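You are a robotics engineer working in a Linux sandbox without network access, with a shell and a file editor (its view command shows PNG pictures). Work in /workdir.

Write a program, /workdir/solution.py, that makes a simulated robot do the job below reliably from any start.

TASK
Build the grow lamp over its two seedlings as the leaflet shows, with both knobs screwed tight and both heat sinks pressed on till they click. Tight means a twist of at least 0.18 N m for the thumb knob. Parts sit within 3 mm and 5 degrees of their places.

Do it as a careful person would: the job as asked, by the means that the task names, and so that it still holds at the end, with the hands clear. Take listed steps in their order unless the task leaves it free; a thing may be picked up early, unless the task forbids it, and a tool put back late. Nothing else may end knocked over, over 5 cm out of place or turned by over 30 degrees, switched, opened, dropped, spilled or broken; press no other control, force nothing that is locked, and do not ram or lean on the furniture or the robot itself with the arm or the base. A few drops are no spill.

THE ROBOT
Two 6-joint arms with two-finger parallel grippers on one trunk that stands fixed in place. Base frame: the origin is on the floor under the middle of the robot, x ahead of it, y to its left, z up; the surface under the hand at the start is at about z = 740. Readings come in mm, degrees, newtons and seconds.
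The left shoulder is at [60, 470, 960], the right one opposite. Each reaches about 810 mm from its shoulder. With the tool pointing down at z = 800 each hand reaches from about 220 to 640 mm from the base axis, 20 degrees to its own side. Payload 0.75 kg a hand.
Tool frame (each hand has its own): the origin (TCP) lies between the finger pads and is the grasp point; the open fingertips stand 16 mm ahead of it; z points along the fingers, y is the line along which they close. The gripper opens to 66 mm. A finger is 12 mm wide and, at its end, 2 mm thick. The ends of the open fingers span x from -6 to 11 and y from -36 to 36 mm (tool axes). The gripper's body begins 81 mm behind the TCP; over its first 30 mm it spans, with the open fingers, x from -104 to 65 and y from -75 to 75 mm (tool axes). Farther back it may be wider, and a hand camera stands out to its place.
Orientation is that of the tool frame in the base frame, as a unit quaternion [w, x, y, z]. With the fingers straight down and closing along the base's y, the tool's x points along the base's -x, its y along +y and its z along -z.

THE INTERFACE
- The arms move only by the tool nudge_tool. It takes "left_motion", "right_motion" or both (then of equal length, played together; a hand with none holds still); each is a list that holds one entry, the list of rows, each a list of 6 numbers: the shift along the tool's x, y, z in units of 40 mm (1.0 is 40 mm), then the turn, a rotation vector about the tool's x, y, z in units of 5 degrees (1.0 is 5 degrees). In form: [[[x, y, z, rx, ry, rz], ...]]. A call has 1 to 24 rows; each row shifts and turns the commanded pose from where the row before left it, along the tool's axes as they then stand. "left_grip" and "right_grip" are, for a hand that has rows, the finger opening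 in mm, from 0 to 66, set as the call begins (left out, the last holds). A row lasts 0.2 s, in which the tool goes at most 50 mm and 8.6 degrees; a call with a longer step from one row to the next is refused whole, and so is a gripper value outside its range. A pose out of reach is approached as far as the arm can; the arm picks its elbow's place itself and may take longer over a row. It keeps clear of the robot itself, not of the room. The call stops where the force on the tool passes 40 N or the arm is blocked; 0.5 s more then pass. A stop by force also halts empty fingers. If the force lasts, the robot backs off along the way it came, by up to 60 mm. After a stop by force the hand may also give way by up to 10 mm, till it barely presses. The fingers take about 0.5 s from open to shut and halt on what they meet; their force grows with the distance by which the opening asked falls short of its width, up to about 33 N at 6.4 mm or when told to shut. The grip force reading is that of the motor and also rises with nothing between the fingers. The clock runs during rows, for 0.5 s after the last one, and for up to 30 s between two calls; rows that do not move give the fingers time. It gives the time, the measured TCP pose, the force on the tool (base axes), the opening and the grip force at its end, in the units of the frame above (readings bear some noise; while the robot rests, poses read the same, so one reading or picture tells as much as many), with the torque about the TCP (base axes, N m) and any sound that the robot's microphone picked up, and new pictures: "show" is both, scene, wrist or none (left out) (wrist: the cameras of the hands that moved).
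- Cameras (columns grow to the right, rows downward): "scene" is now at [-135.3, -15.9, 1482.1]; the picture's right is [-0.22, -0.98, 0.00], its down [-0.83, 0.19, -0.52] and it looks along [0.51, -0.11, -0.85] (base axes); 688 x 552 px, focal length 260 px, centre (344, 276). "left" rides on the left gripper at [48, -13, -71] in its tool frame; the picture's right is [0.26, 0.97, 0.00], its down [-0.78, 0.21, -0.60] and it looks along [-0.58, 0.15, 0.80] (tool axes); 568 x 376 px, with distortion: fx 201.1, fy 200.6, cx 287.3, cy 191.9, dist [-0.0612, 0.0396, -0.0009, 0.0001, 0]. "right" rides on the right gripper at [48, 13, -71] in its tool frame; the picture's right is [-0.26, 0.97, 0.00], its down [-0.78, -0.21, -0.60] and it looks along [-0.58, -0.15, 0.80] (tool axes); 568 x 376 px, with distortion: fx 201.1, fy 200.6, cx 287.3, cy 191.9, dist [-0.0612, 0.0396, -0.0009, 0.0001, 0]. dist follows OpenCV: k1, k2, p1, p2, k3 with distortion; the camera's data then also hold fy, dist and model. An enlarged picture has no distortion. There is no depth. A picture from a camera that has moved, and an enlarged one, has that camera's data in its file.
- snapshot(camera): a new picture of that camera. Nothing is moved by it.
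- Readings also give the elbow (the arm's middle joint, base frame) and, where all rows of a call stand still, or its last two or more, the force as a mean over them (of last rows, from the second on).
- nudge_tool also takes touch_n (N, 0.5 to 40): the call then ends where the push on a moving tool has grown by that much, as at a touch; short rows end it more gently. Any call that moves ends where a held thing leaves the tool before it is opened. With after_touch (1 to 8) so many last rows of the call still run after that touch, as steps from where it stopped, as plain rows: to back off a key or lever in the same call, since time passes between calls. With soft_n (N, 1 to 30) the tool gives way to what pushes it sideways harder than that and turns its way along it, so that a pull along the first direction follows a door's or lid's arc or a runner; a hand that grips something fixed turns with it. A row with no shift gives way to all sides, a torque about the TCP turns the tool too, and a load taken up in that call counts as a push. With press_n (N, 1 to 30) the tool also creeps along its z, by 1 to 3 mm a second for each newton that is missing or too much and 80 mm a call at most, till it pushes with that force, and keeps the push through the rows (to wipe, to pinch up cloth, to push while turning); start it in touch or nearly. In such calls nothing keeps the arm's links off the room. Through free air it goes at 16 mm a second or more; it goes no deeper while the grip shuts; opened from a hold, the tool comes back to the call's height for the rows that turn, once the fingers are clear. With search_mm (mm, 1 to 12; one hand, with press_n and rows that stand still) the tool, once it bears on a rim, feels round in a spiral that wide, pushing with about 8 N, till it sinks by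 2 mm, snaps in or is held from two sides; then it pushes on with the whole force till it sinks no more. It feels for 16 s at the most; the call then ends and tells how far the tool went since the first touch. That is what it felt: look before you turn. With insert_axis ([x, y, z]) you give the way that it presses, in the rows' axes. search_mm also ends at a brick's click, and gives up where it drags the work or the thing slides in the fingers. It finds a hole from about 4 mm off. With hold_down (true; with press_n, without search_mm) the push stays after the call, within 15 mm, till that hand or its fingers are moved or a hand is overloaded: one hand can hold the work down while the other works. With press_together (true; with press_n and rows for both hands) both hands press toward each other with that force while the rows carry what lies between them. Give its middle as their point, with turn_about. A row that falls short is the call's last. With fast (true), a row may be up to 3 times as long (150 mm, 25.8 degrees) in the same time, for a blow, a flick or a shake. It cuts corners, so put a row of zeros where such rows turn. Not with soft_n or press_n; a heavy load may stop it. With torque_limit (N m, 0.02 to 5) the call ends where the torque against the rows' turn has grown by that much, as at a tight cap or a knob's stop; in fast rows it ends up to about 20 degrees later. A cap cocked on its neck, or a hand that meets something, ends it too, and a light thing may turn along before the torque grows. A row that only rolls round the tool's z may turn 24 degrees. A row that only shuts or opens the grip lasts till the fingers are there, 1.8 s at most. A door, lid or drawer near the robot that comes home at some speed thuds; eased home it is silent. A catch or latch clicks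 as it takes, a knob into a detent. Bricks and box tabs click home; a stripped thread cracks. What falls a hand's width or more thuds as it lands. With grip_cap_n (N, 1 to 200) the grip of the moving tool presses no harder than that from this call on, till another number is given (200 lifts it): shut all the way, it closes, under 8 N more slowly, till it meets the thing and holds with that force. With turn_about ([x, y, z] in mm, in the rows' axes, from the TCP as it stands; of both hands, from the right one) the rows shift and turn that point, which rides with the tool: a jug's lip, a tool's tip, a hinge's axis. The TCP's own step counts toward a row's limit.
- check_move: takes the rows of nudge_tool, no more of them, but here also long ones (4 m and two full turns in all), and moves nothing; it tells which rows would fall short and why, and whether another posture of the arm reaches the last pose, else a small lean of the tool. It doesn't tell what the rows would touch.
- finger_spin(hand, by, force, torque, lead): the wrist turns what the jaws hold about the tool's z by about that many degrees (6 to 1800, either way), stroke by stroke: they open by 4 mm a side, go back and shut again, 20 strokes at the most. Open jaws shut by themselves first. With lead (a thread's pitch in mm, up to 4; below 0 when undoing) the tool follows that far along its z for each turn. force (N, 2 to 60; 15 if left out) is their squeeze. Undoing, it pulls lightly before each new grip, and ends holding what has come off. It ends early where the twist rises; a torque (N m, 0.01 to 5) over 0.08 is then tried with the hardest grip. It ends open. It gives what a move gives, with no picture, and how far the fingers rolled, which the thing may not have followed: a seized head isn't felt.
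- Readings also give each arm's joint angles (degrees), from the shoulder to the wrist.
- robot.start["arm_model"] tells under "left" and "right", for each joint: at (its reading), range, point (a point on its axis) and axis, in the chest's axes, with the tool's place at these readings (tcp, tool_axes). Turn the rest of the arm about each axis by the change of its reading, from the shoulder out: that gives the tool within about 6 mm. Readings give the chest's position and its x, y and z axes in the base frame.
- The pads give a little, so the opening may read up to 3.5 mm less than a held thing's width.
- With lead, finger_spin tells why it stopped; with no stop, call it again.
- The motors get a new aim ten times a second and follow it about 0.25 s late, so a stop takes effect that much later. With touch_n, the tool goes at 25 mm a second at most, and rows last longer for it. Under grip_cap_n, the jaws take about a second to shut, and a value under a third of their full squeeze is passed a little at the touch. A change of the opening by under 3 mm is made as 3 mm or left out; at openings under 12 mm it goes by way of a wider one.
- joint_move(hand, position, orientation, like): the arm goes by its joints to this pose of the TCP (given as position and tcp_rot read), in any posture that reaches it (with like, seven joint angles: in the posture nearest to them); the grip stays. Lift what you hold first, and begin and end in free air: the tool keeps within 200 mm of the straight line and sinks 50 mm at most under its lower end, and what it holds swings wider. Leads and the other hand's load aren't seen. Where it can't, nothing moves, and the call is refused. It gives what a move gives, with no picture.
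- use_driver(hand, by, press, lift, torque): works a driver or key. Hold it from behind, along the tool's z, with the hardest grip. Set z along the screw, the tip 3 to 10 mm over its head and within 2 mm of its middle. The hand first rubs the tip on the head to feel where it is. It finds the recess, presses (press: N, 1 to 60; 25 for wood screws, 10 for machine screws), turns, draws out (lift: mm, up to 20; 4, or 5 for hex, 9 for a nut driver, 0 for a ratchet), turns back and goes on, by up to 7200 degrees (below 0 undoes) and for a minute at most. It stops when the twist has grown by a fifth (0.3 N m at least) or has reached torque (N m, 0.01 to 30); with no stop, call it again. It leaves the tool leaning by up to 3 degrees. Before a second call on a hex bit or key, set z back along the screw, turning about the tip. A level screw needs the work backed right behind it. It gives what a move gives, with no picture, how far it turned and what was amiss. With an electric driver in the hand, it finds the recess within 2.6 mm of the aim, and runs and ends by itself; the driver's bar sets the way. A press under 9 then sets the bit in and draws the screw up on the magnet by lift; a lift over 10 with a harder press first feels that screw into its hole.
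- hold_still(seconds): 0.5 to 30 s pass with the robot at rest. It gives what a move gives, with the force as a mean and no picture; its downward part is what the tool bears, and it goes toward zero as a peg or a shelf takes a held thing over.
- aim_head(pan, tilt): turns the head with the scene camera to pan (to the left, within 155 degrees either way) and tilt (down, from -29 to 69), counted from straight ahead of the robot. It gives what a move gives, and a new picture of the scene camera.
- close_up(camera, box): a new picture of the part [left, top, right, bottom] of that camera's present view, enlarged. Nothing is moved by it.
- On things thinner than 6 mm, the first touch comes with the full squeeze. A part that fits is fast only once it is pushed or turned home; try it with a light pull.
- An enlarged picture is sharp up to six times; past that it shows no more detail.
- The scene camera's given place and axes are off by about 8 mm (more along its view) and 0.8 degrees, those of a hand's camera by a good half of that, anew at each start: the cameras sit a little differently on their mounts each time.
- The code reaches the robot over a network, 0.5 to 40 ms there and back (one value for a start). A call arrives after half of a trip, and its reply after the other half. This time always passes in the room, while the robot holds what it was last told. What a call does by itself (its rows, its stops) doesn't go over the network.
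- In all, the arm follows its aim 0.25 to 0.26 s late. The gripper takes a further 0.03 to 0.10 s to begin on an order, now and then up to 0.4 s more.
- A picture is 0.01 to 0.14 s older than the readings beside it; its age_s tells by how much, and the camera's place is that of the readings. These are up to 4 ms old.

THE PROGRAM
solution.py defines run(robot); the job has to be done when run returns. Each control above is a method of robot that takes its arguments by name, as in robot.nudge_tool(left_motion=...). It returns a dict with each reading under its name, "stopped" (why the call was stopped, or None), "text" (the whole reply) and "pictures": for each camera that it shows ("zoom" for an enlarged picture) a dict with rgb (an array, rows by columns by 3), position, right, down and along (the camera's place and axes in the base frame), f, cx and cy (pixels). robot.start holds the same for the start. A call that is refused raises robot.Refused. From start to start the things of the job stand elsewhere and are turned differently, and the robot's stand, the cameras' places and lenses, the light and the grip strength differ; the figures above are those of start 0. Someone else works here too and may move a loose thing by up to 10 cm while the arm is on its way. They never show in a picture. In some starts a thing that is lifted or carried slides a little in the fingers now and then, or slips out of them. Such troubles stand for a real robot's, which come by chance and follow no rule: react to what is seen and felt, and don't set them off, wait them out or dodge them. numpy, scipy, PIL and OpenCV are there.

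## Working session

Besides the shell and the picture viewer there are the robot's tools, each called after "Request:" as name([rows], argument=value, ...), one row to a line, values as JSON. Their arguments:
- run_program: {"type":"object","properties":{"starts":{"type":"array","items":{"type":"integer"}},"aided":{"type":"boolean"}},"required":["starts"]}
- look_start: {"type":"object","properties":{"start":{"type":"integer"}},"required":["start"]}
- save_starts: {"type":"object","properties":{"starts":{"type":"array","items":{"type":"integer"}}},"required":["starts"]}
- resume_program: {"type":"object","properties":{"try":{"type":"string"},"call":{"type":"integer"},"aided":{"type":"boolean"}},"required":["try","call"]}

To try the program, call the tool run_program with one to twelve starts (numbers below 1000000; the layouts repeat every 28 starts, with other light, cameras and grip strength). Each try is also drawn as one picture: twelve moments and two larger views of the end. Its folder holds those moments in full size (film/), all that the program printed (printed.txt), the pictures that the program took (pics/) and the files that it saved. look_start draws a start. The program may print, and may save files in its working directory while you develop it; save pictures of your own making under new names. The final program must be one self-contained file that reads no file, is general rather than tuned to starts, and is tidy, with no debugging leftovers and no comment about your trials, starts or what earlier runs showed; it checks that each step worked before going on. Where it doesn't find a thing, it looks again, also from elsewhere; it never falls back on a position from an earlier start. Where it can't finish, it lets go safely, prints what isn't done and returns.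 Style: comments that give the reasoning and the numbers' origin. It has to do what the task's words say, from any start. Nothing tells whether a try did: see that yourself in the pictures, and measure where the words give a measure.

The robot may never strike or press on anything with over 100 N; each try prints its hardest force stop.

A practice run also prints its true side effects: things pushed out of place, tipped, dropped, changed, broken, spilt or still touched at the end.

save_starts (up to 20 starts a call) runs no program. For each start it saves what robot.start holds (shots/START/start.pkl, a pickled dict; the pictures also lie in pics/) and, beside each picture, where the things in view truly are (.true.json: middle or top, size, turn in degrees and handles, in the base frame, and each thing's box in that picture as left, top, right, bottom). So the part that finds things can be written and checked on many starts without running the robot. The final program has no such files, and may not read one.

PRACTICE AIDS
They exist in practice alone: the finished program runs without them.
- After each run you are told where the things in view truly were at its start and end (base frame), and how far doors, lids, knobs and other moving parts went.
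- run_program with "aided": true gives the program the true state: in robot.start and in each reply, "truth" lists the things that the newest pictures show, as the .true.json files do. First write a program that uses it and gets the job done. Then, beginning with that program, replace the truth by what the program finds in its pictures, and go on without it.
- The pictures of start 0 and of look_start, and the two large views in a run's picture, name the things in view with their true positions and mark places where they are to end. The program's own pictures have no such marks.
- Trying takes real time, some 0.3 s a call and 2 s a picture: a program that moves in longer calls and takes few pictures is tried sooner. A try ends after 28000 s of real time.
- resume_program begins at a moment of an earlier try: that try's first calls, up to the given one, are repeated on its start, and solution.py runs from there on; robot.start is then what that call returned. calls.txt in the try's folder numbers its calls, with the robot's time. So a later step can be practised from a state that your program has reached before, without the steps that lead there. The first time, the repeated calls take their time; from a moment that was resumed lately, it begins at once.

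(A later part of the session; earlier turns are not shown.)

Request:
run_program(starts=[1004,1005,1006,1007,1008,1009,1010,1011,1012,1013,1014,1015])

```text
start 1004: the program ran to its end; ended at 1368 s after 790 calls; force stops 0; side effects: none; picture: runs/055_start1004/film.png
truly, at the start (base frame, mm): lamp base middle [418.0, 112.0, 759.0], turned -90.0 degrees; pot saucer middle [297.0, 102.0, 757.0], turned -96.0 degrees; lamp bar middle [536.0, 90.0, 747.0], turned -83.0 degrees; square post middle [510.0, 299.0, 832.0], turned -92.0 degrees; seedling pot middle [290.0, 324.0, 780.0], turned -124.0 degrees; lamp shade middle [580.0, -106.0, 762.0], turned -52.0 degrees; light module middle [401.0, 290.0, 749.0], turned -172.0 degrees; square post middle [576.0, 297.0, 832.0], turned -92.0 degrees; seedling pot middle [393.0, 363.0, 780.0], turned 33.0 degrees; lamp shade middle [452.0, -222.0, 762.0], turned 17.0 degrees; light module middle [342.0, -174.0, 749.0], turned 50.0 degrees; thumb knob middle [645.0, -177.0, 753.0], turned 159.0 degrees; heat sink middle [314.0, -85.0, 755.0], turned -51.0 degrees; thumb knob middle [467.0, -97.0, 753.0], turned 148.0 degrees; heat sink middle [318.0, -248.0, 755.0], turned 89.0 degrees; post holder middle [543.0, 298.0, 754.0], turned -92.0 degrees
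truly, at the end (base frame, mm): lamp base middle [418.0, 112.0, 759.0], turned -90.0 degrees; pot saucer middle [418.0, 112.0, 771.0], turned -90.0 degrees; lamp bar middle [419.0, 111.0, 901.0], turned -91.0 degrees; square post middle [418.0, -6.0, 836.0], turned 178.0 degrees; seedling pot middle [418.0, 163.0, 798.0], turned -140.0 degrees; lamp shade middle [419.0, 59.0, 904.0], turned -12.0 degrees; light module middle [420.0, 164.0, 928.0], turned -143.0 degrees; square post middle [419.0, 230.0, 836.0], turned -91.0 degrees; seedling pot middle [419.0, 60.0, 798.0], turned -27.0 degrees; lamp shade middle [419.0, 163.0, 904.0], turned -165.0 degrees; thumb knob middle [418.0, -6.0, 921.0], turned 179.0 degrees; heat sink middle [419.0, 163.0, 935.0], turned -91.0 degrees; thumb knob middle [419.0, 230.0, 921.0], turned -144.0 degrees; heat sink middle [419.0, 59.0, 935.0], turned -92.0 degrees; float ring middle [315.0, -405.0, 747.0], turned 90.0 degrees; float keeper middle [315.0, -355.0, 747.0], turned 90.0 degrees
The lamp is built.

start 1005: the program ran to its end; ended at 1437 s after 864 calls; force stops 0; side effects: none; picture: runs/055_start1005/film.png
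truly, at the start (base frame, mm): lamp base middle [438.0, -152.0, 759.0], turned -90.0 degrees; pot saucer middle [325.0, -90.0, 757.0], turned -90.0 degrees; lamp bar middle [545.0, -69.0, 747.0], turned -92.0 degrees; square post middle [502.0, 118.0, 832.0], turned -95.0 degrees; seedling pot middle [502.0, 191.0, 780.0], turned 73.0 degrees; lamp shade middle [583.0, -305.0, 762.0], turned 86.0 degrees; light module middle [264.0, 66.0, 749.0], turned -175.0 degrees; square post middle [568.0, 112.0, 832.0], turned -95.0 degrees; seedling pot middle [343.0, 73.0, 780.0], turned -48.0 degrees; lamp shade middle [623.0, -420.0, 762.0], turned -122.0 degrees; light module middle [409.0, -324.0, 749.0], turned 37.0 degrees; thumb knob middle [468.0, -337.0, 753.0], turned -30.0 degrees; heat sink middle [503.0, -412.0, 755.0], turned 98.0 degrees; thumb knob middle [322.0, -397.0, 753.0], turned 49.0 degrees; heat sink middle [294.0, -262.0, 755.0], turned 176.0 degrees; humidifier tank middle [485.0, -532.0, 790.0], turned 90.0 degrees
truly, at the end (base frame, mm): lamp base middle [438.0, -152.0, 759.0], turned -90.0 degrees; pot saucer middle [439.0, -151.0, 771.0], turned -90.0 degrees; lamp bar middle [438.0, -151.0, 901.0], turned -90.0 degrees; square post middle [439.0, -34.0, 836.0], turned 178.0 degrees; seedling pot middle [440.0, -202.0, 798.0], turned -18.0 degrees; lamp shade middle [438.0, -100.0, 904.0], turned 85.0 degrees; light module middle [439.0, -203.0, 928.0], turned 80.0 degrees; square post middle [438.0, -270.0, 836.0], turned 178.0 degrees; seedling pot middle [440.0, -98.0, 798.0], turned -64.0 degrees; lamp shade middle [439.0, -203.0, 904.0], turned -63.0 degrees; light module middle [438.0, -100.0, 928.0], turned 52.0 degrees; thumb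 knob middle [439.0, -34.0, 921.0], turned -99.0 degrees; heat sink middle [439.0, -203.0, 935.0], turned -91.0 degrees; thumb knob middle [438.0, -270.0, 921.0], turned 57.0 degrees; heat sink middle [438.0, -100.0, 935.0], turned 90.0 degrees; filter cartridge middle [325.0, -502.0, 756.0], turned 90.0 degrees
truly, parts that move: brown carton back bottom flap turns from 90 (shut) to 0 (open) degrees: 0 at the start, 0 to 0 on the way, 0 at the end
The lamp is built.

start 1006: the program ran to its end; ended at 1041 s after 293 calls; force stops 0; side effects: none; picture: runs/055_start1006/film.png
truly, at the start (base frame, mm): lamp base middle [435.0, 108.0, 759.0], turned -87.0 degrees; pot saucer middle [313.0, 110.0, 757.0], turned -91.0 degrees; lamp bar middle [541.0, 76.0, 747.0], turned -89.0 degrees; square post middle [521.0, 310.0, 832.0], turned -69.0 degrees; seedling pot middle [318.0, 379.0, 780.0], turned -116.0 degrees; lamp shade middle [403.0, -79.0, 762.0], turned 6.0 degrees; light module middle [267.0, 255.0, 749.0], turned 145.0 degrees; square post middle [583.0, 334.0, 832.0], turned -69.0 degrees; seedling pot middle [434.0, 340.0, 780.0], turned 122.0 degrees; lamp shade middle [284.0, -150.0, 762.0], turned 13.0 degrees; light module middle [414.0, -242.0, 749.0], turned -121.0 degrees; thumb knob middle [631.0, -133.0, 753.0], turned 66.0 degrees; heat sink middle [532.0, -133.0, 755.0], turned 128.0 degrees; thumb knob middle [441.0, -192.0, 753.0], turned 173.0 degrees; heat sink middle [328.0, -41.0, 755.0], turned 175.0 degrees; post holder middle [552.0, 322.0, 754.0], turned -69.0 degrees
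truly, at the end (base frame, mm): lamp base middle [435.0, 108.0, 759.0], turned -87.0 degrees; pot saucer middle [436.0, 108.0, 771.0], turned -87.0 degrees; lamp bar middle [555.0, 115.0, 747.0], turned -94.0 degrees; square post middle [521.0, 310.0, 832.0], turned -69.0 degrees; seedling pot middle [320.0, 434.0, 767.0], turned -112.0 degrees; lamp shade middle [403.0, -79.0, 762.0], turned 6.0 degrees; light module middle [267.0, 255.0, 749.0], turned 145.0 degrees; square post middle [583.0, 334.0, 832.0], turned -69.0 degrees; seedling pot middle [433.0, 160.0, 798.0], turned 157.0 degrees; lamp shade middle [284.0, -150.0, 762.0], turned 13.0 degrees; light module middle [414.0, -242.0, 749.0], turned -121.0 degrees; thumb knob middle [631.0, -133.0, 753.0], turned 66.0 degrees; heat sink middle [532.0, -133.0, 755.0], turned 128.0 degrees; thumb knob middle [441.0, -192.0, 753.0], turned 173.0 degrees; heat sink middle [328.0, -41.0, 755.0], turned 175.0 degrees; float ring middle [315.0, -405.0, 747.0], turned 90.0 degrees
Mishap: the pot slipped out of the fingers
Mishap: no grip reaches the pot
Mishap: no loose pot is to be seen
Mishap: no loose pot is to be seen
Mishap: no loose pot is to be seen
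Giving up: no loose pot is to be seen
Not done: 1 x bar not fitted; 2 x post not fitted; 1 x pot not fitted; 2 x heat sink not fitted; 2 x light module not fitted; 2 x shade not fitted; 2 x knob not fitted

start 1007: the program ran to its end; ended at 1602 s after 951 calls; force stops 0; side effects: none; picture: runs/055_start1007/film.png
truly, at the start (base frame, mm): lamp base middle [555.0, -54.0, 759.0], turned -91.0 degrees; pot saucer middle [407.0, -51.0, 757.0], turned -87.0 degrees; lamp bar middle [682.0, -117.0, 747.0], turned -80.0 degrees; square post middle [621.0, 203.0, 832.0], turned -99.0 degrees; seedling pot middle [428.0, 153.0, 780.0], turned -32.0 degrees; lamp shade middle [737.0, -307.0, 762.0], turned 140.0 degrees; light module middle [455.0, 242.0, 749.0], turned 37.0 degrees; square post middle [686.0, 192.0, 832.0], turned -99.0 degrees; seedling pot middle [524.0, 147.0, 780.0], turned 170.0 degrees; lamp shade middle [620.0, -307.0, 762.0], turned -170.0 degrees; light module middle [526.0, -277.0, 749.0], turned 179.0 degrees; thumb knob middle [501.0, -222.0, 753.0], turned -177.0 degrees; heat sink middle [441.0, -204.0, 755.0], turned 101.0 degrees; thumb knob middle [478.0, -363.0, 753.0], turned -85.0 degrees; heat sink middle [413.0, -307.0, 755.0], turned -141.0 degrees; filter cartridge middle [425.0, -452.0, 756.0], turned 90.0 degrees
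truly, at the end (base frame, mm): lamp base middle [555.0, -54.0, 759.0], turned -91.0 degrees; pot saucer middle [556.0, -55.0, 771.0], turned -91.0 degrees; lamp bar middle [554.0, -54.0, 901.0], turned -92.0 degrees; square post middle [558.0, 64.0, 836.0], turned -93.0 degrees; seedling pot middle [558.0, -3.0, 798.0], turned -150.0 degrees; lamp shade middle [556.0, -3.0, 904.0], turned 168.0 degrees; light module middle [556.0, -3.0, 928.0], turned -100.0 degrees; square post middle [552.0, -172.0, 836.0], turned 177.0 degrees; seedling pot middle [556.0, -107.0, 798.0], turned 134.0 degrees; lamp shade middle [553.0, -106.0, 904.0], turned -126.0 degrees; thumb knob middle [557.0, 64.0, 921.0], turned -140.0 degrees; heat sink middle [553.0, -106.0, 935.0], turned 87.0 degrees; thumb knob middle [551.0, -172.0, 921.0], turned -77.0 degrees; heat sink middle [555.0, -3.0, 935.0], turned 88.0 degrees; filter cartridge middle [425.0, -452.0, 756.0], turned 90.0 degrees; float keeper middle [415.0, -505.0, 747.0], turned 90.0 degrees
truly, parts that move: brown carton right bottom flap turns from 90 (shut) to 0 (open) degrees: -0 at the start, -0 to -0 on the way, -0 at the end; brown carton back bottom flap turns from 90 (shut) to 0 (open) degrees: 0 at the start, 0 to 0 on the way, 0 at the end
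The lamp is built.

start 1008: the program ran to its end; ended at 1223 s after 701 calls; force stops 0; side effects: none; picture: runs/055_start1008/film.png
truly, at the start (base frame, mm): lamp base middle [445.0, -40.0, 759.0], turned -90.0 degrees; pot saucer middle [315.0, -71.0, 757.0], turned -102.0 degrees; lamp bar middle [556.0, -49.0, 747.0], turned -91.0 degrees; square post middle [537.0, 171.0, 832.0], turned -104.0 degrees; seedling pot middle [309.0, 104.0, 780.0], turned 62.0 degrees; lamp shade middle [663.0, -270.0, 762.0], turned -71.0 degrees; light module middle [365.0, 189.0, 749.0], turned 5.0 degrees; square post middle [601.0, 155.0, 832.0], turned -104.0 degrees; seedling pot middle [457.0, 178.0, 780.0], turned -167.0 degrees; lamp shade middle [366.0, -365.0, 762.0], turned 135.0 degrees; light module middle [293.0, -299.0, 749.0], turned 141.0 degrees; thumb knob middle [497.0, -312.0, 753.0], turned 81.0 degrees; heat sink middle [475.0, -232.0, 755.0], turned -110.0 degrees; thumb knob middle [558.0, -252.0, 753.0], turned 113.0 degrees; heat sink middle [340.0, -228.0, 755.0], turned 150.0 degrees; post holder middle [569.0, 163.0, 754.0], turned -104.0 degrees
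truly, at the end (base frame, mm): lamp base middle [445.0, -40.0, 759.0], turned -90.0 degrees; pot saucer middle [446.0, -39.0, 771.0], turned -90.0 degrees; lamp bar middle [446.0, -39.0, 901.0], turned -90.0 degrees; square post middle [445.0, 78.0, 836.0], turned 179.0 degrees; seedling pot middle [445.0, 13.0, 798.0], turned 77.0 degrees; lamp shade middle [445.0, 13.0, 904.0], turned -28.0 degrees; light module middle [445.0, 13.0, 928.0], turned 50.0 degrees; square post middle [445.0, -158.0, 836.0], turned 178.0 degrees; seedling pot middle [447.0, -91.0, 798.0], turned 132.0 degrees; lamp shade middle [446.0, -91.0, 904.0], turned 165.0 degrees; thumb knob middle [445.0, -158.0, 921.0], turned 98.0 degrees; heat sink middle [446.0, -91.0, 935.0], turned -89.0 degrees; thumb knob middle [445.0, 78.0, 921.0], turned 163.0 degrees; heat sink middle [445.0, 13.0, 935.0], turned 90.0 degrees; filter cartridge middle [325.0, -452.0, 756.0], turned 90.0 degrees; float keeper middle [315.0, -505.0, 747.0], turned 90.0 degrees
truly, parts that move: brown carton right bottom flap turns from 90 (shut) to 0 (open) degrees: -0 at the start, -0 to -0 on the way, -0 at the end
The lamp is built.

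start 1009: the program ran to its end; ended at 1246 s after 726 calls; force stops 0; side effects: none; picture: runs/055_start1009/film.png
truly, at the start (base frame, mm): lamp base middle [452.0, 69.0, 759.0], turned -89.0 degrees; pot saucer middle [332.0, 22.0, 757.0], turned -94.0 degrees; lamp bar middle [560.0, 70.0, 747.0], turned -93.0 degrees; square post middle [506.0, 252.0, 832.0], turned -86.0 degrees; seedling pot middle [579.0, 323.0, 780.0], turned 5.0 degrees; lamp shade middle [612.0, -265.0, 762.0], turned -177.0 degrees; light module middle [338.0, 357.0, 749.0], turned 132.0 degrees; square post middle [572.0, 256.0, 832.0], turned -86.0 degrees; seedling pot middle [313.0, 215.0, 780.0], turned 146.0 degrees; lamp shade middle [363.0, -255.0, 762.0], turned 131.0 degrees; light module middle [360.0, -156.0, 749.0], turned 130.0 degrees; thumb knob middle [578.0, -131.0, 753.0], turned 29.0 degrees; heat sink middle [463.0, -161.0, 755.0], turned 65.0 degrees; thumb knob middle [647.0, -193.0, 753.0], turned -163.0 degrees; heat sink middle [289.0, -121.0, 755.0], turned 81.0 degrees; post holder middle [539.0, 254.0, 754.0], turned -86.0 degrees
truly, at the end (base frame, mm): lamp base middle [452.0, 69.0, 759.0], turned -89.0 degrees; pot saucer middle [453.0, 69.0, 771.0], turned -89.0 degrees; lamp bar middle [452.0, 69.0, 901.0], turned -89.0 degrees; square post middle [455.0, -49.0, 836.0], turned -90.0 degrees; seedling pot middle [454.0, 17.0, 798.0], turned 36.0 degrees; lamp shade middle [454.0, 17.0, 904.0], turned -131.0 degrees; light module middle [451.0, 120.0, 928.0], turned 164.0 degrees; square post middle [449.0, 188.0, 836.0], turned -90.0 degrees; seedling pot middle [452.0, 121.0, 798.0], turned 147.0 degrees; lamp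 shade middle [451.0, 120.0, 904.0], turned -79.0 degrees; thumb knob middle [449.0, 188.0, 921.0], turned 98.0 degrees; heat sink middle [454.0, 17.0, 935.0], turned 90.0 degrees; thumb knob middle [455.0, -49.0, 921.0], turned -153.0 degrees; heat sink middle [451.0, 120.0, 935.0], turned 92.0 degrees; float ring middle [315.0, -455.0, 747.0], turned 90.0 degrees; float keeper middle [315.0, -405.0, 747.0], turned 90.0 degrees
truly, parts that move: brown carton right bottom flap turns from 90 (shut) to 0 (open) degrees: -0 at the start, -0 to -0 on the way, -0 at the end
The lamp is built.

start 1010: the program ran to its end; ended at 1343 s after 823 calls; force stops 0; side effects: none; picture: runs/055_start1010/film.png
truly, at the start (base frame, mm): lamp base middle [439.0, -19.0, 759.0], turned -89.0 degrees; pot saucer middle [327.0, -31.0, 757.0], turned -88.0 degrees; lamp bar middle [574.0, -6.0, 747.0], turned -88.0 degrees; square post middle [523.0, 194.0, 832.0], turned -64.0 degrees; seedling pot middle [305.0, 125.0, 780.0], turned 47.0 degrees; lamp shade middle [559.0, -379.0, 762.0], turned -19.0 degrees; light module middle [337.0, 197.0, 749.0], turned 146.0 degrees; square post middle [583.0, 223.0, 832.0], turned -64.0 degrees; seedling pot middle [425.0, 212.0, 780.0], turned 4.0 degrees; lamp shade middle [331.0, -265.0, 762.0], turned -18.0 degrees; light module middle [319.0, -203.0, 749.0], turned 109.0 degrees; thumb knob middle [580.0, -311.0, 753.0], turned 6.0 degrees; heat sink middle [410.0, -212.0, 755.0], turned 25.0 degrees; thumb knob middle [556.0, -193.0, 753.0], turned -101.0 degrees; heat sink middle [442.0, -300.0, 755.0], turned -99.0 degrees; post holder middle [553.0, 209.0, 754.0], turned -64.0 degrees
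truly, at the end (base frame, mm): lamp base middle [440.0, -19.0, 759.0], turned -89.0 degrees; pot saucer middle [440.0, -20.0, 771.0], turned -89.0 degrees; lamp bar middle [440.0, -19.0, 901.0], turned -89.0 degrees; square post middle [438.0, 99.0, 836.0], turned -1.0 degrees; seedling pot middle [440.0, 32.0, 798.0], turned 48.0 degrees; lamp shade middle [439.0, 33.0, 904.0], turned 86.0 degrees; light module middle [439.0, 33.0, 928.0], turned 147.0 degrees; square post middle [441.0, -137.0, 836.0], turned -90.0 degrees; seedling pot middle [441.0, -72.0, 798.0], turned -101.0 degrees; lamp shade middle [441.0, -71.0, 904.0], turned 0.0 degrees; thumb knob middle [441.0, -137.0, 921.0], turned -17.0 degrees; heat sink middle [439.0, 33.0, 935.0], turned 91.0 degrees; thumb knob middle [438.0, 99.0, 921.0], turned -53.0 degrees; heat sink middle [441.0, -71.0, 935.0], turned -89.0 degrees; filter cartridge middle [325.0, -452.0, 756.0], turned 90.0 degrees; float keeper middle [315.0, -505.0, 747.0], turned 90.0 degrees
truly, parts that move: brown carton right bottom flap turns from 90 (shut) to 0 (open) degrees: -0 at the start, -0 to -0 on the way, -0 at the end
The lamp is built.

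start 1011: the program ran to its end; ended at 1327 s after 758 calls; force stops 0; side effects: none; picture: runs/055_start1011/film.png
truly, at the start (base frame, mm): lamp base middle [437.0, 107.0, 759.0], turned -97.0 degrees; pot saucer middle [304.0, 140.0, 757.0], turned 83.0 degrees; lamp bar middle [571.0, 133.0, 747.0], turned -91.0 degrees; square post middle [426.0, 305.0, 832.0], turned -84.0 degrees; seedling pot middle [593.0, 385.0, 780.0], turned -64.0 degrees; lamp shade middle [551.0, -217.0, 762.0], turned 116.0 degrees; light module middle [279.0, 366.0, 749.0], turned 138.0 degrees; square post middle [492.0, 312.0, 832.0], turned -84.0 degrees; seedling pot middle [400.0, 389.0, 780.0], turned -90.0 degrees; lamp shade middle [321.0, -103.0, 762.0], turned -99.0 degrees; light module middle [284.0, -12.0, 749.0], turned -74.0 degrees; thumb knob middle [380.0, -106.0, 753.0], turned -6.0 degrees; heat sink middle [338.0, -180.0, 755.0], turned 169.0 degrees; thumb knob middle [448.0, -104.0, 753.0], turned -39.0 degrees; heat sink middle [565.0, -111.0, 755.0], turned -12.0 degrees; post holder middle [459.0, 309.0, 754.0], turned -84.0 degrees
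truly, at the end (base frame, mm): lamp base middle [436.0, 106.0, 759.0], turned -98.0 degrees; pot saucer middle [437.0, 107.0, 771.0], turned 82.0 degrees; lamp bar middle [437.0, 106.0, 901.0], turned -97.0 degrees; square post middle [421.0, -10.0, 836.0], turned -99.0 degrees; seedling pot middle [445.0, 159.0, 798.0], turned -87.0 degrees; lamp shade middle [430.0, 55.0, 904.0], turned -147.0 degrees; square post middle [452.0, 223.0, 836.0], turned -98.0 degrees; seedling pot middle [430.0, 56.0, 798.0], turned 158.0 degrees; lamp shade middle [444.0, 157.0, 904.0], turned -89.0 degrees; thumb knob middle [452.0, 223.0, 921.0], turned 92.0 degrees; heat sink middle [444.0, 157.0, 935.0], turned -97.0 degrees; thumb knob middle [421.0, -11.0, 921.0], turned -43.0 degrees; heat sink middle [430.0, 55.0, 935.0], turned 82.0 degrees; float ring middle [315.0, -405.0, 747.0], turned 90.0 degrees; float keeper middle [315.0, -355.0, 747.0], turned 90.0 degrees; filter cartridge middle [325.0, -302.0, 756.0], turned 90.0 degrees
The lamp is built.

start 1012: the program ran to its end; ended at 1337 s after 800 calls; force stops 0; side effects: none; picture: runs/055_start1012/film.png
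truly, at the start (base frame, mm): lamp base middle [444.0, 117.0, 759.0], turned -86.0 degrees; pot saucer middle [309.0, 113.0, 757.0], turned -86.0 degrees; lamp bar middle [555.0, 110.0, 747.0], turned -90.0 degrees; square post middle [459.0, 339.0, 832.0], turned -89.0 degrees; seedling pot middle [368.0, 354.0, 780.0], turned 41.0 degrees; lamp shade middle [317.0, -192.0, 762.0], turned -129.0 degrees; light module middle [620.0, 253.0, 749.0], turned -169.0 degrees; square post middle [525.0, 340.0, 832.0], turned -89.0 degrees; seedling pot middle [611.0, 348.0, 780.0], turned -48.0 degrees; lamp shade middle [640.0, -170.0, 762.0], turned 163.0 degrees; light module middle [365.0, -127.0, 749.0], turned -109.0 degrees; thumb knob middle [418.0, -243.0, 753.0], turned -99.0 degrees; heat sink middle [426.0, -88.0, 755.0], turned -167.0 degrees; thumb knob middle [606.0, -75.0, 753.0], turned 128.0 degrees; heat sink middle [335.0, -39.0, 755.0], turned -43.0 degrees; post holder middle [492.0, 340.0, 754.0], turned -89.0 degrees
truly, at the end (base frame, mm): lamp base middle [444.0, 117.0, 759.0], turned -86.0 degrees; pot saucer middle [445.0, 117.0, 771.0], turned -86.0 degrees; lamp bar middle [445.0, 118.0, 901.0], turned -86.0 degrees; square post middle [453.0, -1.0, 836.0], turned -178.0 degrees; seedling pot middle [442.0, 169.0, 798.0], turned 60.0 degrees; lamp shade middle [442.0, 169.0, 904.0], turned -122.0 degrees; light module middle [442.0, 169.0, 928.0], turned 171.0 degrees; square post middle [436.0, 235.0, 836.0], turned -87.0 degrees; seedling pot middle [449.0, 66.0, 798.0], turned -89.0 degrees; lamp shade middle [449.0, 65.0, 904.0], turned -163.0 degrees; light module middle [449.0, 65.0, 928.0], turned -87.0 degrees; thumb knob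 middle [436.0, 235.0, 921.0], turned 27.0 degrees; heat sink middle [449.0, 65.0, 935.0], turned -87.0 degrees; thumb knob middle [453.0, -1.0, 921.0], turned 131.0 degrees; heat sink middle [442.0, 169.0, 935.0], turned -86.0 degrees; float ring middle [315.0, -405.0, 747.0], turned 90.0 degrees
The lamp is built.

start 1013: the program ran to its end; ended at 1376 s after 806 calls; force stops 0; side effects: none; picture: runs/055_start1013/film.png
truly, at the start (base frame, mm): lamp base middle [435.0, -81.0, 759.0], turned -92.0 degrees; pot saucer middle [302.0, -116.0, 757.0], turned -95.0 degrees; lamp bar middle [571.0, -92.0, 747.0], turned -86.0 degrees; square post middle [457.0, 108.0, 832.0], turned -82.0 degrees; seedling pot middle [310.0, 194.0, 780.0], turned -42.0 degrees; lamp shade middle [649.0, -401.0, 762.0], turned 75.0 degrees; light module middle [509.0, 177.0, 749.0], turned 140.0 degrees; square post middle [522.0, 118.0, 832.0], turned -82.0 degrees; seedling pot middle [326.0, 55.0, 780.0], turned -122.0 degrees; lamp shade middle [471.0, -338.0, 762.0], turned 178.0 degrees; light module middle [295.0, -304.0, 749.0], turned -38.0 degrees; thumb knob middle [440.0, -404.0, 753.0], turned 28.0 degrees; heat sink middle [543.0, -421.0, 755.0], turned -162.0 degrees; thumb knob middle [347.0, -422.0, 753.0], turned 116.0 degrees; heat sink middle [368.0, -276.0, 755.0], turned -135.0 degrees; post holder middle [489.0, 113.0, 754.0], turned -82.0 degrees
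truly, at the end (base frame, mm): lamp base middle [435.0, -81.0, 759.0], turned -92.0 degrees; pot saucer middle [436.0, -80.0, 771.0], turned -92.0 degrees; lamp bar middle [436.0, -80.0, 901.0], turned -92.0 degrees; square post middle [439.0, 37.0, 836.0], turned -93.0 degrees; seedling pot middle [435.0, -132.0, 798.0], turned -59.0 degrees; lamp shade middle [434.0, -133.0, 904.0], turned 58.0 degrees; light module middle [434.0, -133.0, 928.0], turned 68.0 degrees; square post middle [431.0, -199.0, 836.0], turned -93.0 degrees; seedling pot middle [438.0, -28.0, 798.0], turned -139.0 degrees; lamp shade middle [437.0, -28.0, 904.0], turned -143.0 degrees; thumb knob middle [439.0, 37.0, 921.0], turned -161.0 degrees; heat sink middle [438.0, -28.0, 935.0], turned 89.0 degrees; thumb knob middle [431.0, -199.0, 921.0], turned 134.0 degrees; heat sink middle [434.0, -133.0, 935.0], turned -92.0 degrees; filter cartridge middle [325.0, -502.0, 756.0], turned 90.0 degrees; brown carton back bottom flap middle [331.0, 515.0, 750.0], turned to 0.0 degrees (shut 90.0, open 0.0)
truly, parts that move: brown carton back bottom flap turns from 90 (shut) to 0 (open) degrees: 0 at the start, 0 to 0 on the way, 0 at the end
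Mishap: the bar slipped out of the fingers
The lamp is built.

start 1014: the program ran to its end; ended at 1351 s after 792 calls; force stops 0; side effects: none; picture: runs/055_start1014/film.png
truly, at the start (base frame, mm): lamp base middle [447.0, 113.0, 759.0], turned -96.0 degrees; pot saucer middle [315.0, 184.0, 757.0], turned -83.0 degrees; lamp bar middle [586.0, 81.0, 747.0], turned -99.0 degrees; square post middle [545.0, 305.0, 832.0], turned -96.0 degrees; seedling pot middle [298.0, 364.0, 780.0], turned 16.0 degrees; lamp shade middle [468.0, -230.0, 762.0], turned -113.0 degrees; light module middle [642.0, 372.0, 749.0], turned -60.0 degrees; square post middle [611.0, 297.0, 832.0], turned -96.0 degrees; seedling pot middle [446.0, 342.0, 780.0], turned 155.0 degrees; lamp shade middle [307.0, -51.0, 762.0], turned -103.0 degrees; light module middle [328.0, -171.0, 749.0], turned -43.0 degrees; thumb knob middle [634.0, -99.0, 753.0], turned -84.0 degrees; heat sink middle [394.0, -117.0, 755.0], turned 0.0 degrees; thumb knob middle [491.0, -75.0, 753.0], turned 38.0 degrees; heat sink middle [328.0, 34.0, 755.0], turned -43.0 degrees; post holder middle [578.0, 301.0, 754.0], turned -96.0 degrees
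truly, at the end (base frame, mm): lamp base middle [447.0, 113.0, 759.0], turned -96.0 degrees; pot saucer middle [448.0, 112.0, 771.0], turned -96.0 degrees; lamp bar middle [447.0, 113.0, 901.0], turned -95.0 degrees; square post middle [459.0, 230.0, 836.0], turned -97.0 degrees; seedling pot middle [454.0, 164.0, 798.0], turned 10.0 degrees; lamp shade middle [443.0, 62.0, 904.0], turned 31.0 degrees; light module middle [453.0, 165.0, 928.0], turned -20.0 degrees; square post middle [436.0, -5.0, 836.0], turned 173.0 degrees; seedling pot middle [443.0, 60.0, 798.0], turned 74.0 degrees; lamp shade middle [453.0, 165.0, 904.0], turned -92.0 degrees; thumb knob middle [436.0, -5.0, 921.0], turned -74.0 degrees; heat sink middle [443.0, 62.0, 935.0], turned -97.0 degrees; thumb knob middle [459.0, 230.0, 921.0], turned -33.0 degrees; heat sink middle [453.0, 165.0, 935.0], turned 87.0 degrees; float ring middle [315.0, -405.0, 747.0], turned 90.0 degrees; float keeper middle [315.0, -355.0, 747.0], turned 90.0 degrees
The lamp is built.

start 1015: the program ran to its end; ended at 1484 s after 906 calls; force stops 0; side effects: none; picture: runs/055_start1015/film.png
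truly, at the start (base frame, mm): lamp base middle [437.0, -20.0, 759.0], turned -91.0 degrees; pot saucer middle [318.0, -30.0, 757.0], turned -89.0 degrees; lamp bar middle [596.0, -31.0, 747.0], turned -95.0 degrees; square post middle [537.0, 156.0, 832.0], turned -86.0 degrees; seedling pot middle [452.0, 192.0, 780.0], turned -169.0 degrees; lamp shade middle [302.0, -305.0, 762.0], turned -37.0 degrees; light module middle [321.0, 107.0, 749.0], turned -151.0 degrees; square post middle [603.0, 161.0, 832.0], turned -86.0 degrees; seedling pot middle [553.0, 233.0, 780.0], turned -102.0 degrees; lamp shade middle [684.0, -322.0, 762.0], turned 156.0 degrees; light module middle [333.0, -215.0, 749.0], turned 71.0 degrees; thumb knob middle [569.0, -247.0, 753.0], turned 169.0 degrees; heat sink middle [381.0, -290.0, 755.0], turned -158.0 degrees; thumb knob middle [477.0, -284.0, 753.0], turned -176.0 degrees; heat sink middle [535.0, -353.0, 755.0], turned -11.0 degrees; post holder middle [570.0, 158.0, 754.0], turned -86.0 degrees
truly, at the end (base frame, mm): lamp base middle [437.0, -20.0, 759.0], turned -91.0 degrees; pot saucer middle [438.0, -20.0, 771.0], turned -91.0 degrees; lamp bar middle [436.0, -20.0, 901.0], turned -92.0 degrees; square post middle [439.0, 98.0, 836.0], turned 178.0 degrees; seedling pot middle [439.0, 32.0, 798.0], turned -141.0 degrees; lamp shade middle [435.0, -73.0, 904.0], turned -23.0 degrees; light module middle [439.0, 32.0, 928.0], turned 118.0 degrees; square post middle [434.0, -139.0, 836.0], turned 177.0 degrees; seedling pot middle [437.0, -71.0, 798.0], turned 61.0 degrees; lamp shade middle [439.0, 32.0, 904.0], turned -148.0 degrees; light module middle [435.0, -73.0, 928.0], turned 24.0 degrees; thumb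 knob middle [434.0, -139.0, 921.0], turned 180.0 degrees; heat sink middle [435.0, -73.0, 935.0], turned -92.0 degrees; thumb knob middle [439.0, 98.0, 921.0], turned -171.0 degrees; heat sink middle [439.0, 32.0, 935.0], turned 88.0 degrees; filter cartridge middle [325.0, -452.0, 756.0], turned 90.0 degrees
truly, parts that move: brown carton right bottom flap turns from 90 (shut) to 0 (open) degrees: -0 at the start, -0 to -0 on the way, -0 at the end
The lamp is built.
```

```bash
cd /workdir && cat src/*.py | cmp - solution.py && echo same && ls runs/055_start1006 && grep -ihE "force|newton" runs/055_start10*/printed.txt | head -3
```

```text
same
calls.txt
film
film.png
pics
printed.txt
solution.py
```

View /workdir/runs/055_start1006/film.png

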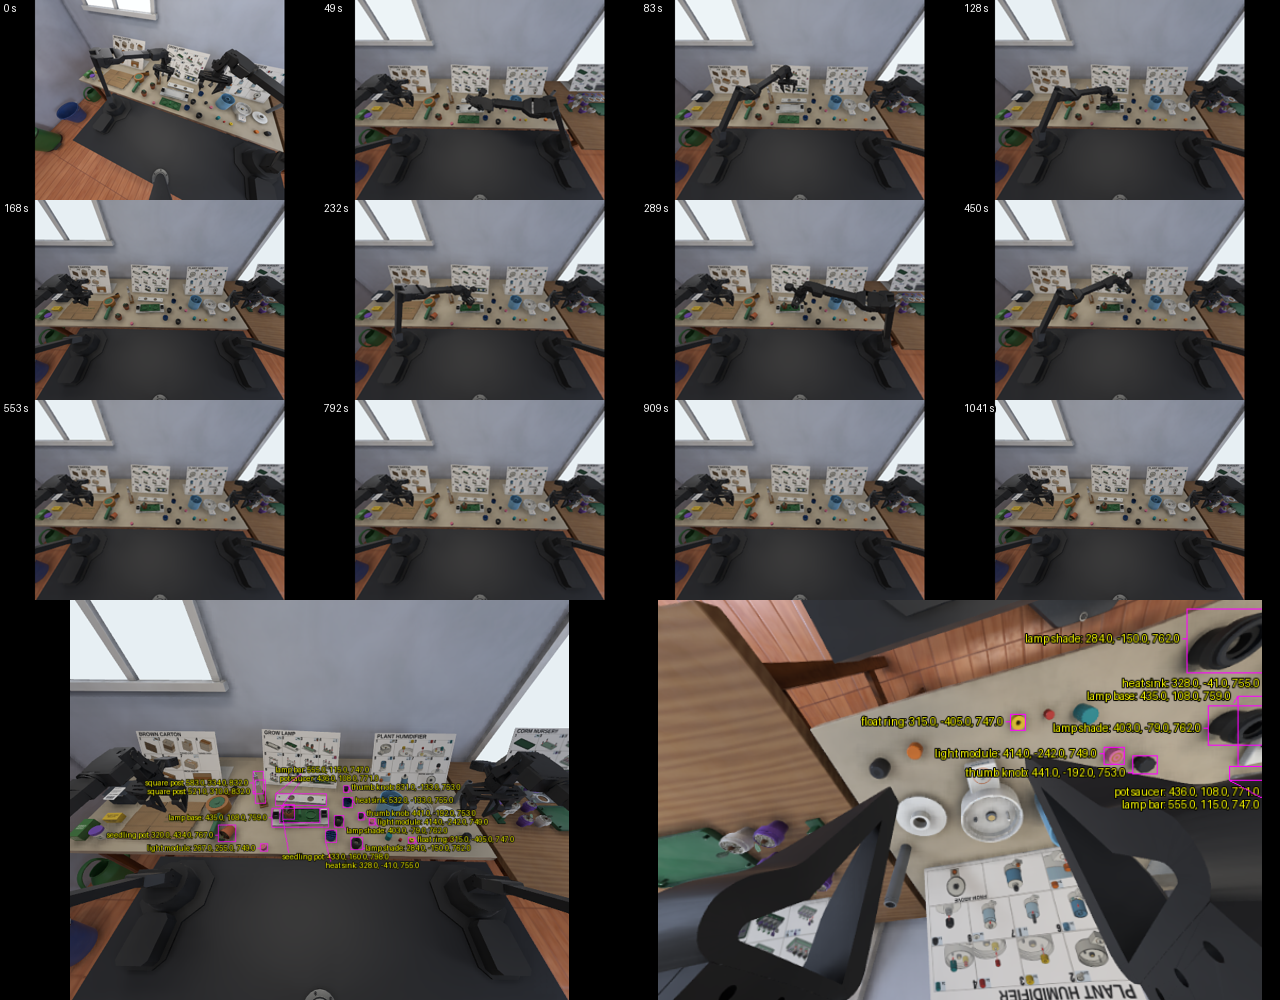

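View /workdir/runs/055_start1013/film.png

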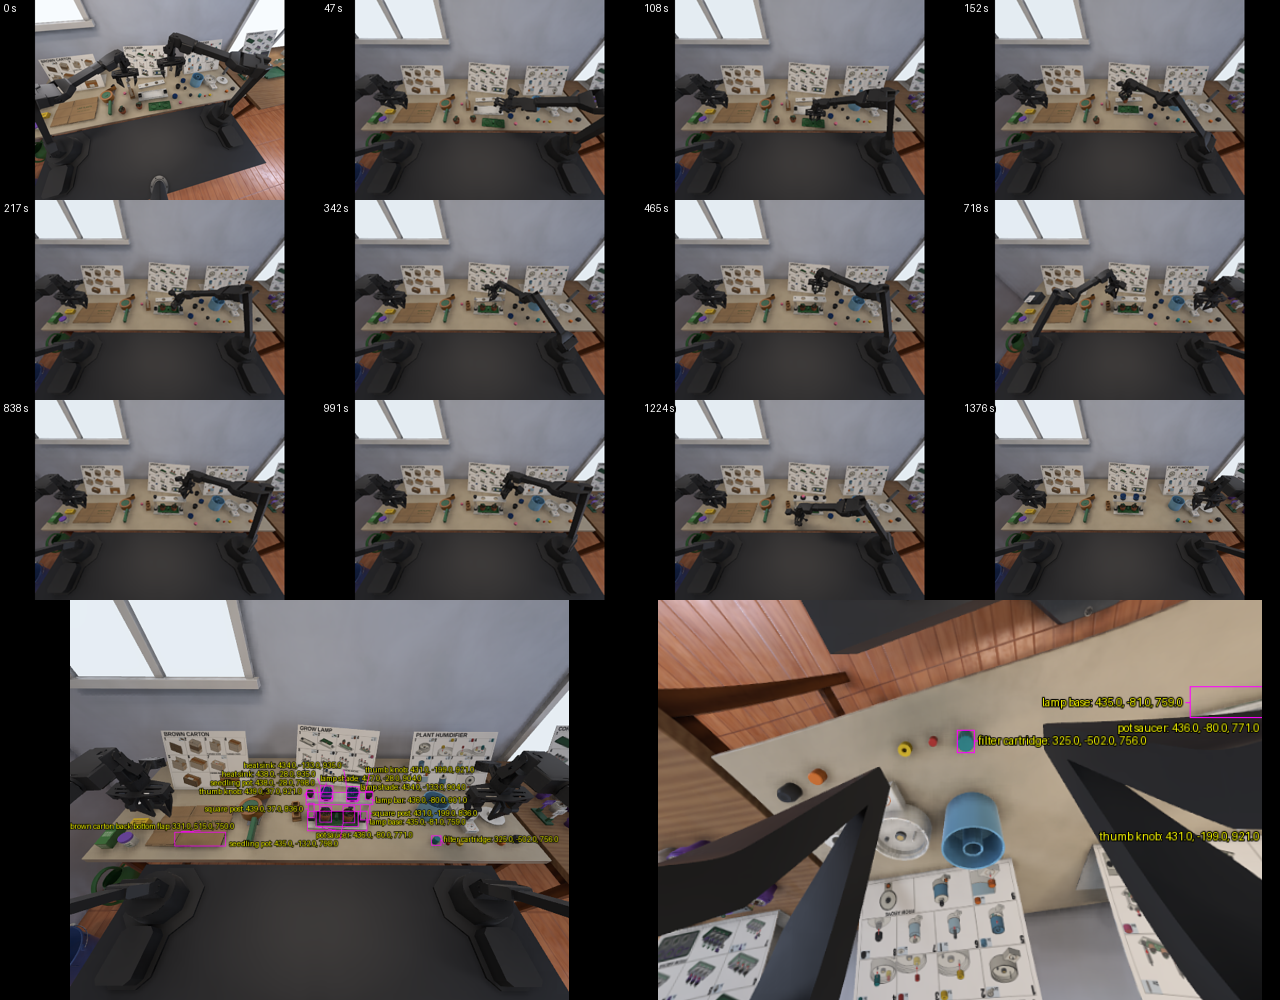

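```bash
cd /workdir && cat src/*.py | cmp - solution.py && echo "identical to tried build" && python3 -m py_compile solution.py && echo compiles && wc -l solution.py && ls -l --time-style=full-iso solution.py && grep -nE "open\(|pickle|truth|imwrite|np\.load|np\.save" solution.py | head
```

```text
identical to tried build
compiles
2235 solution.py
-rw-r--r-- 1 agent agent 121394 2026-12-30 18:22:19.196733728 +0000 solution.py
```

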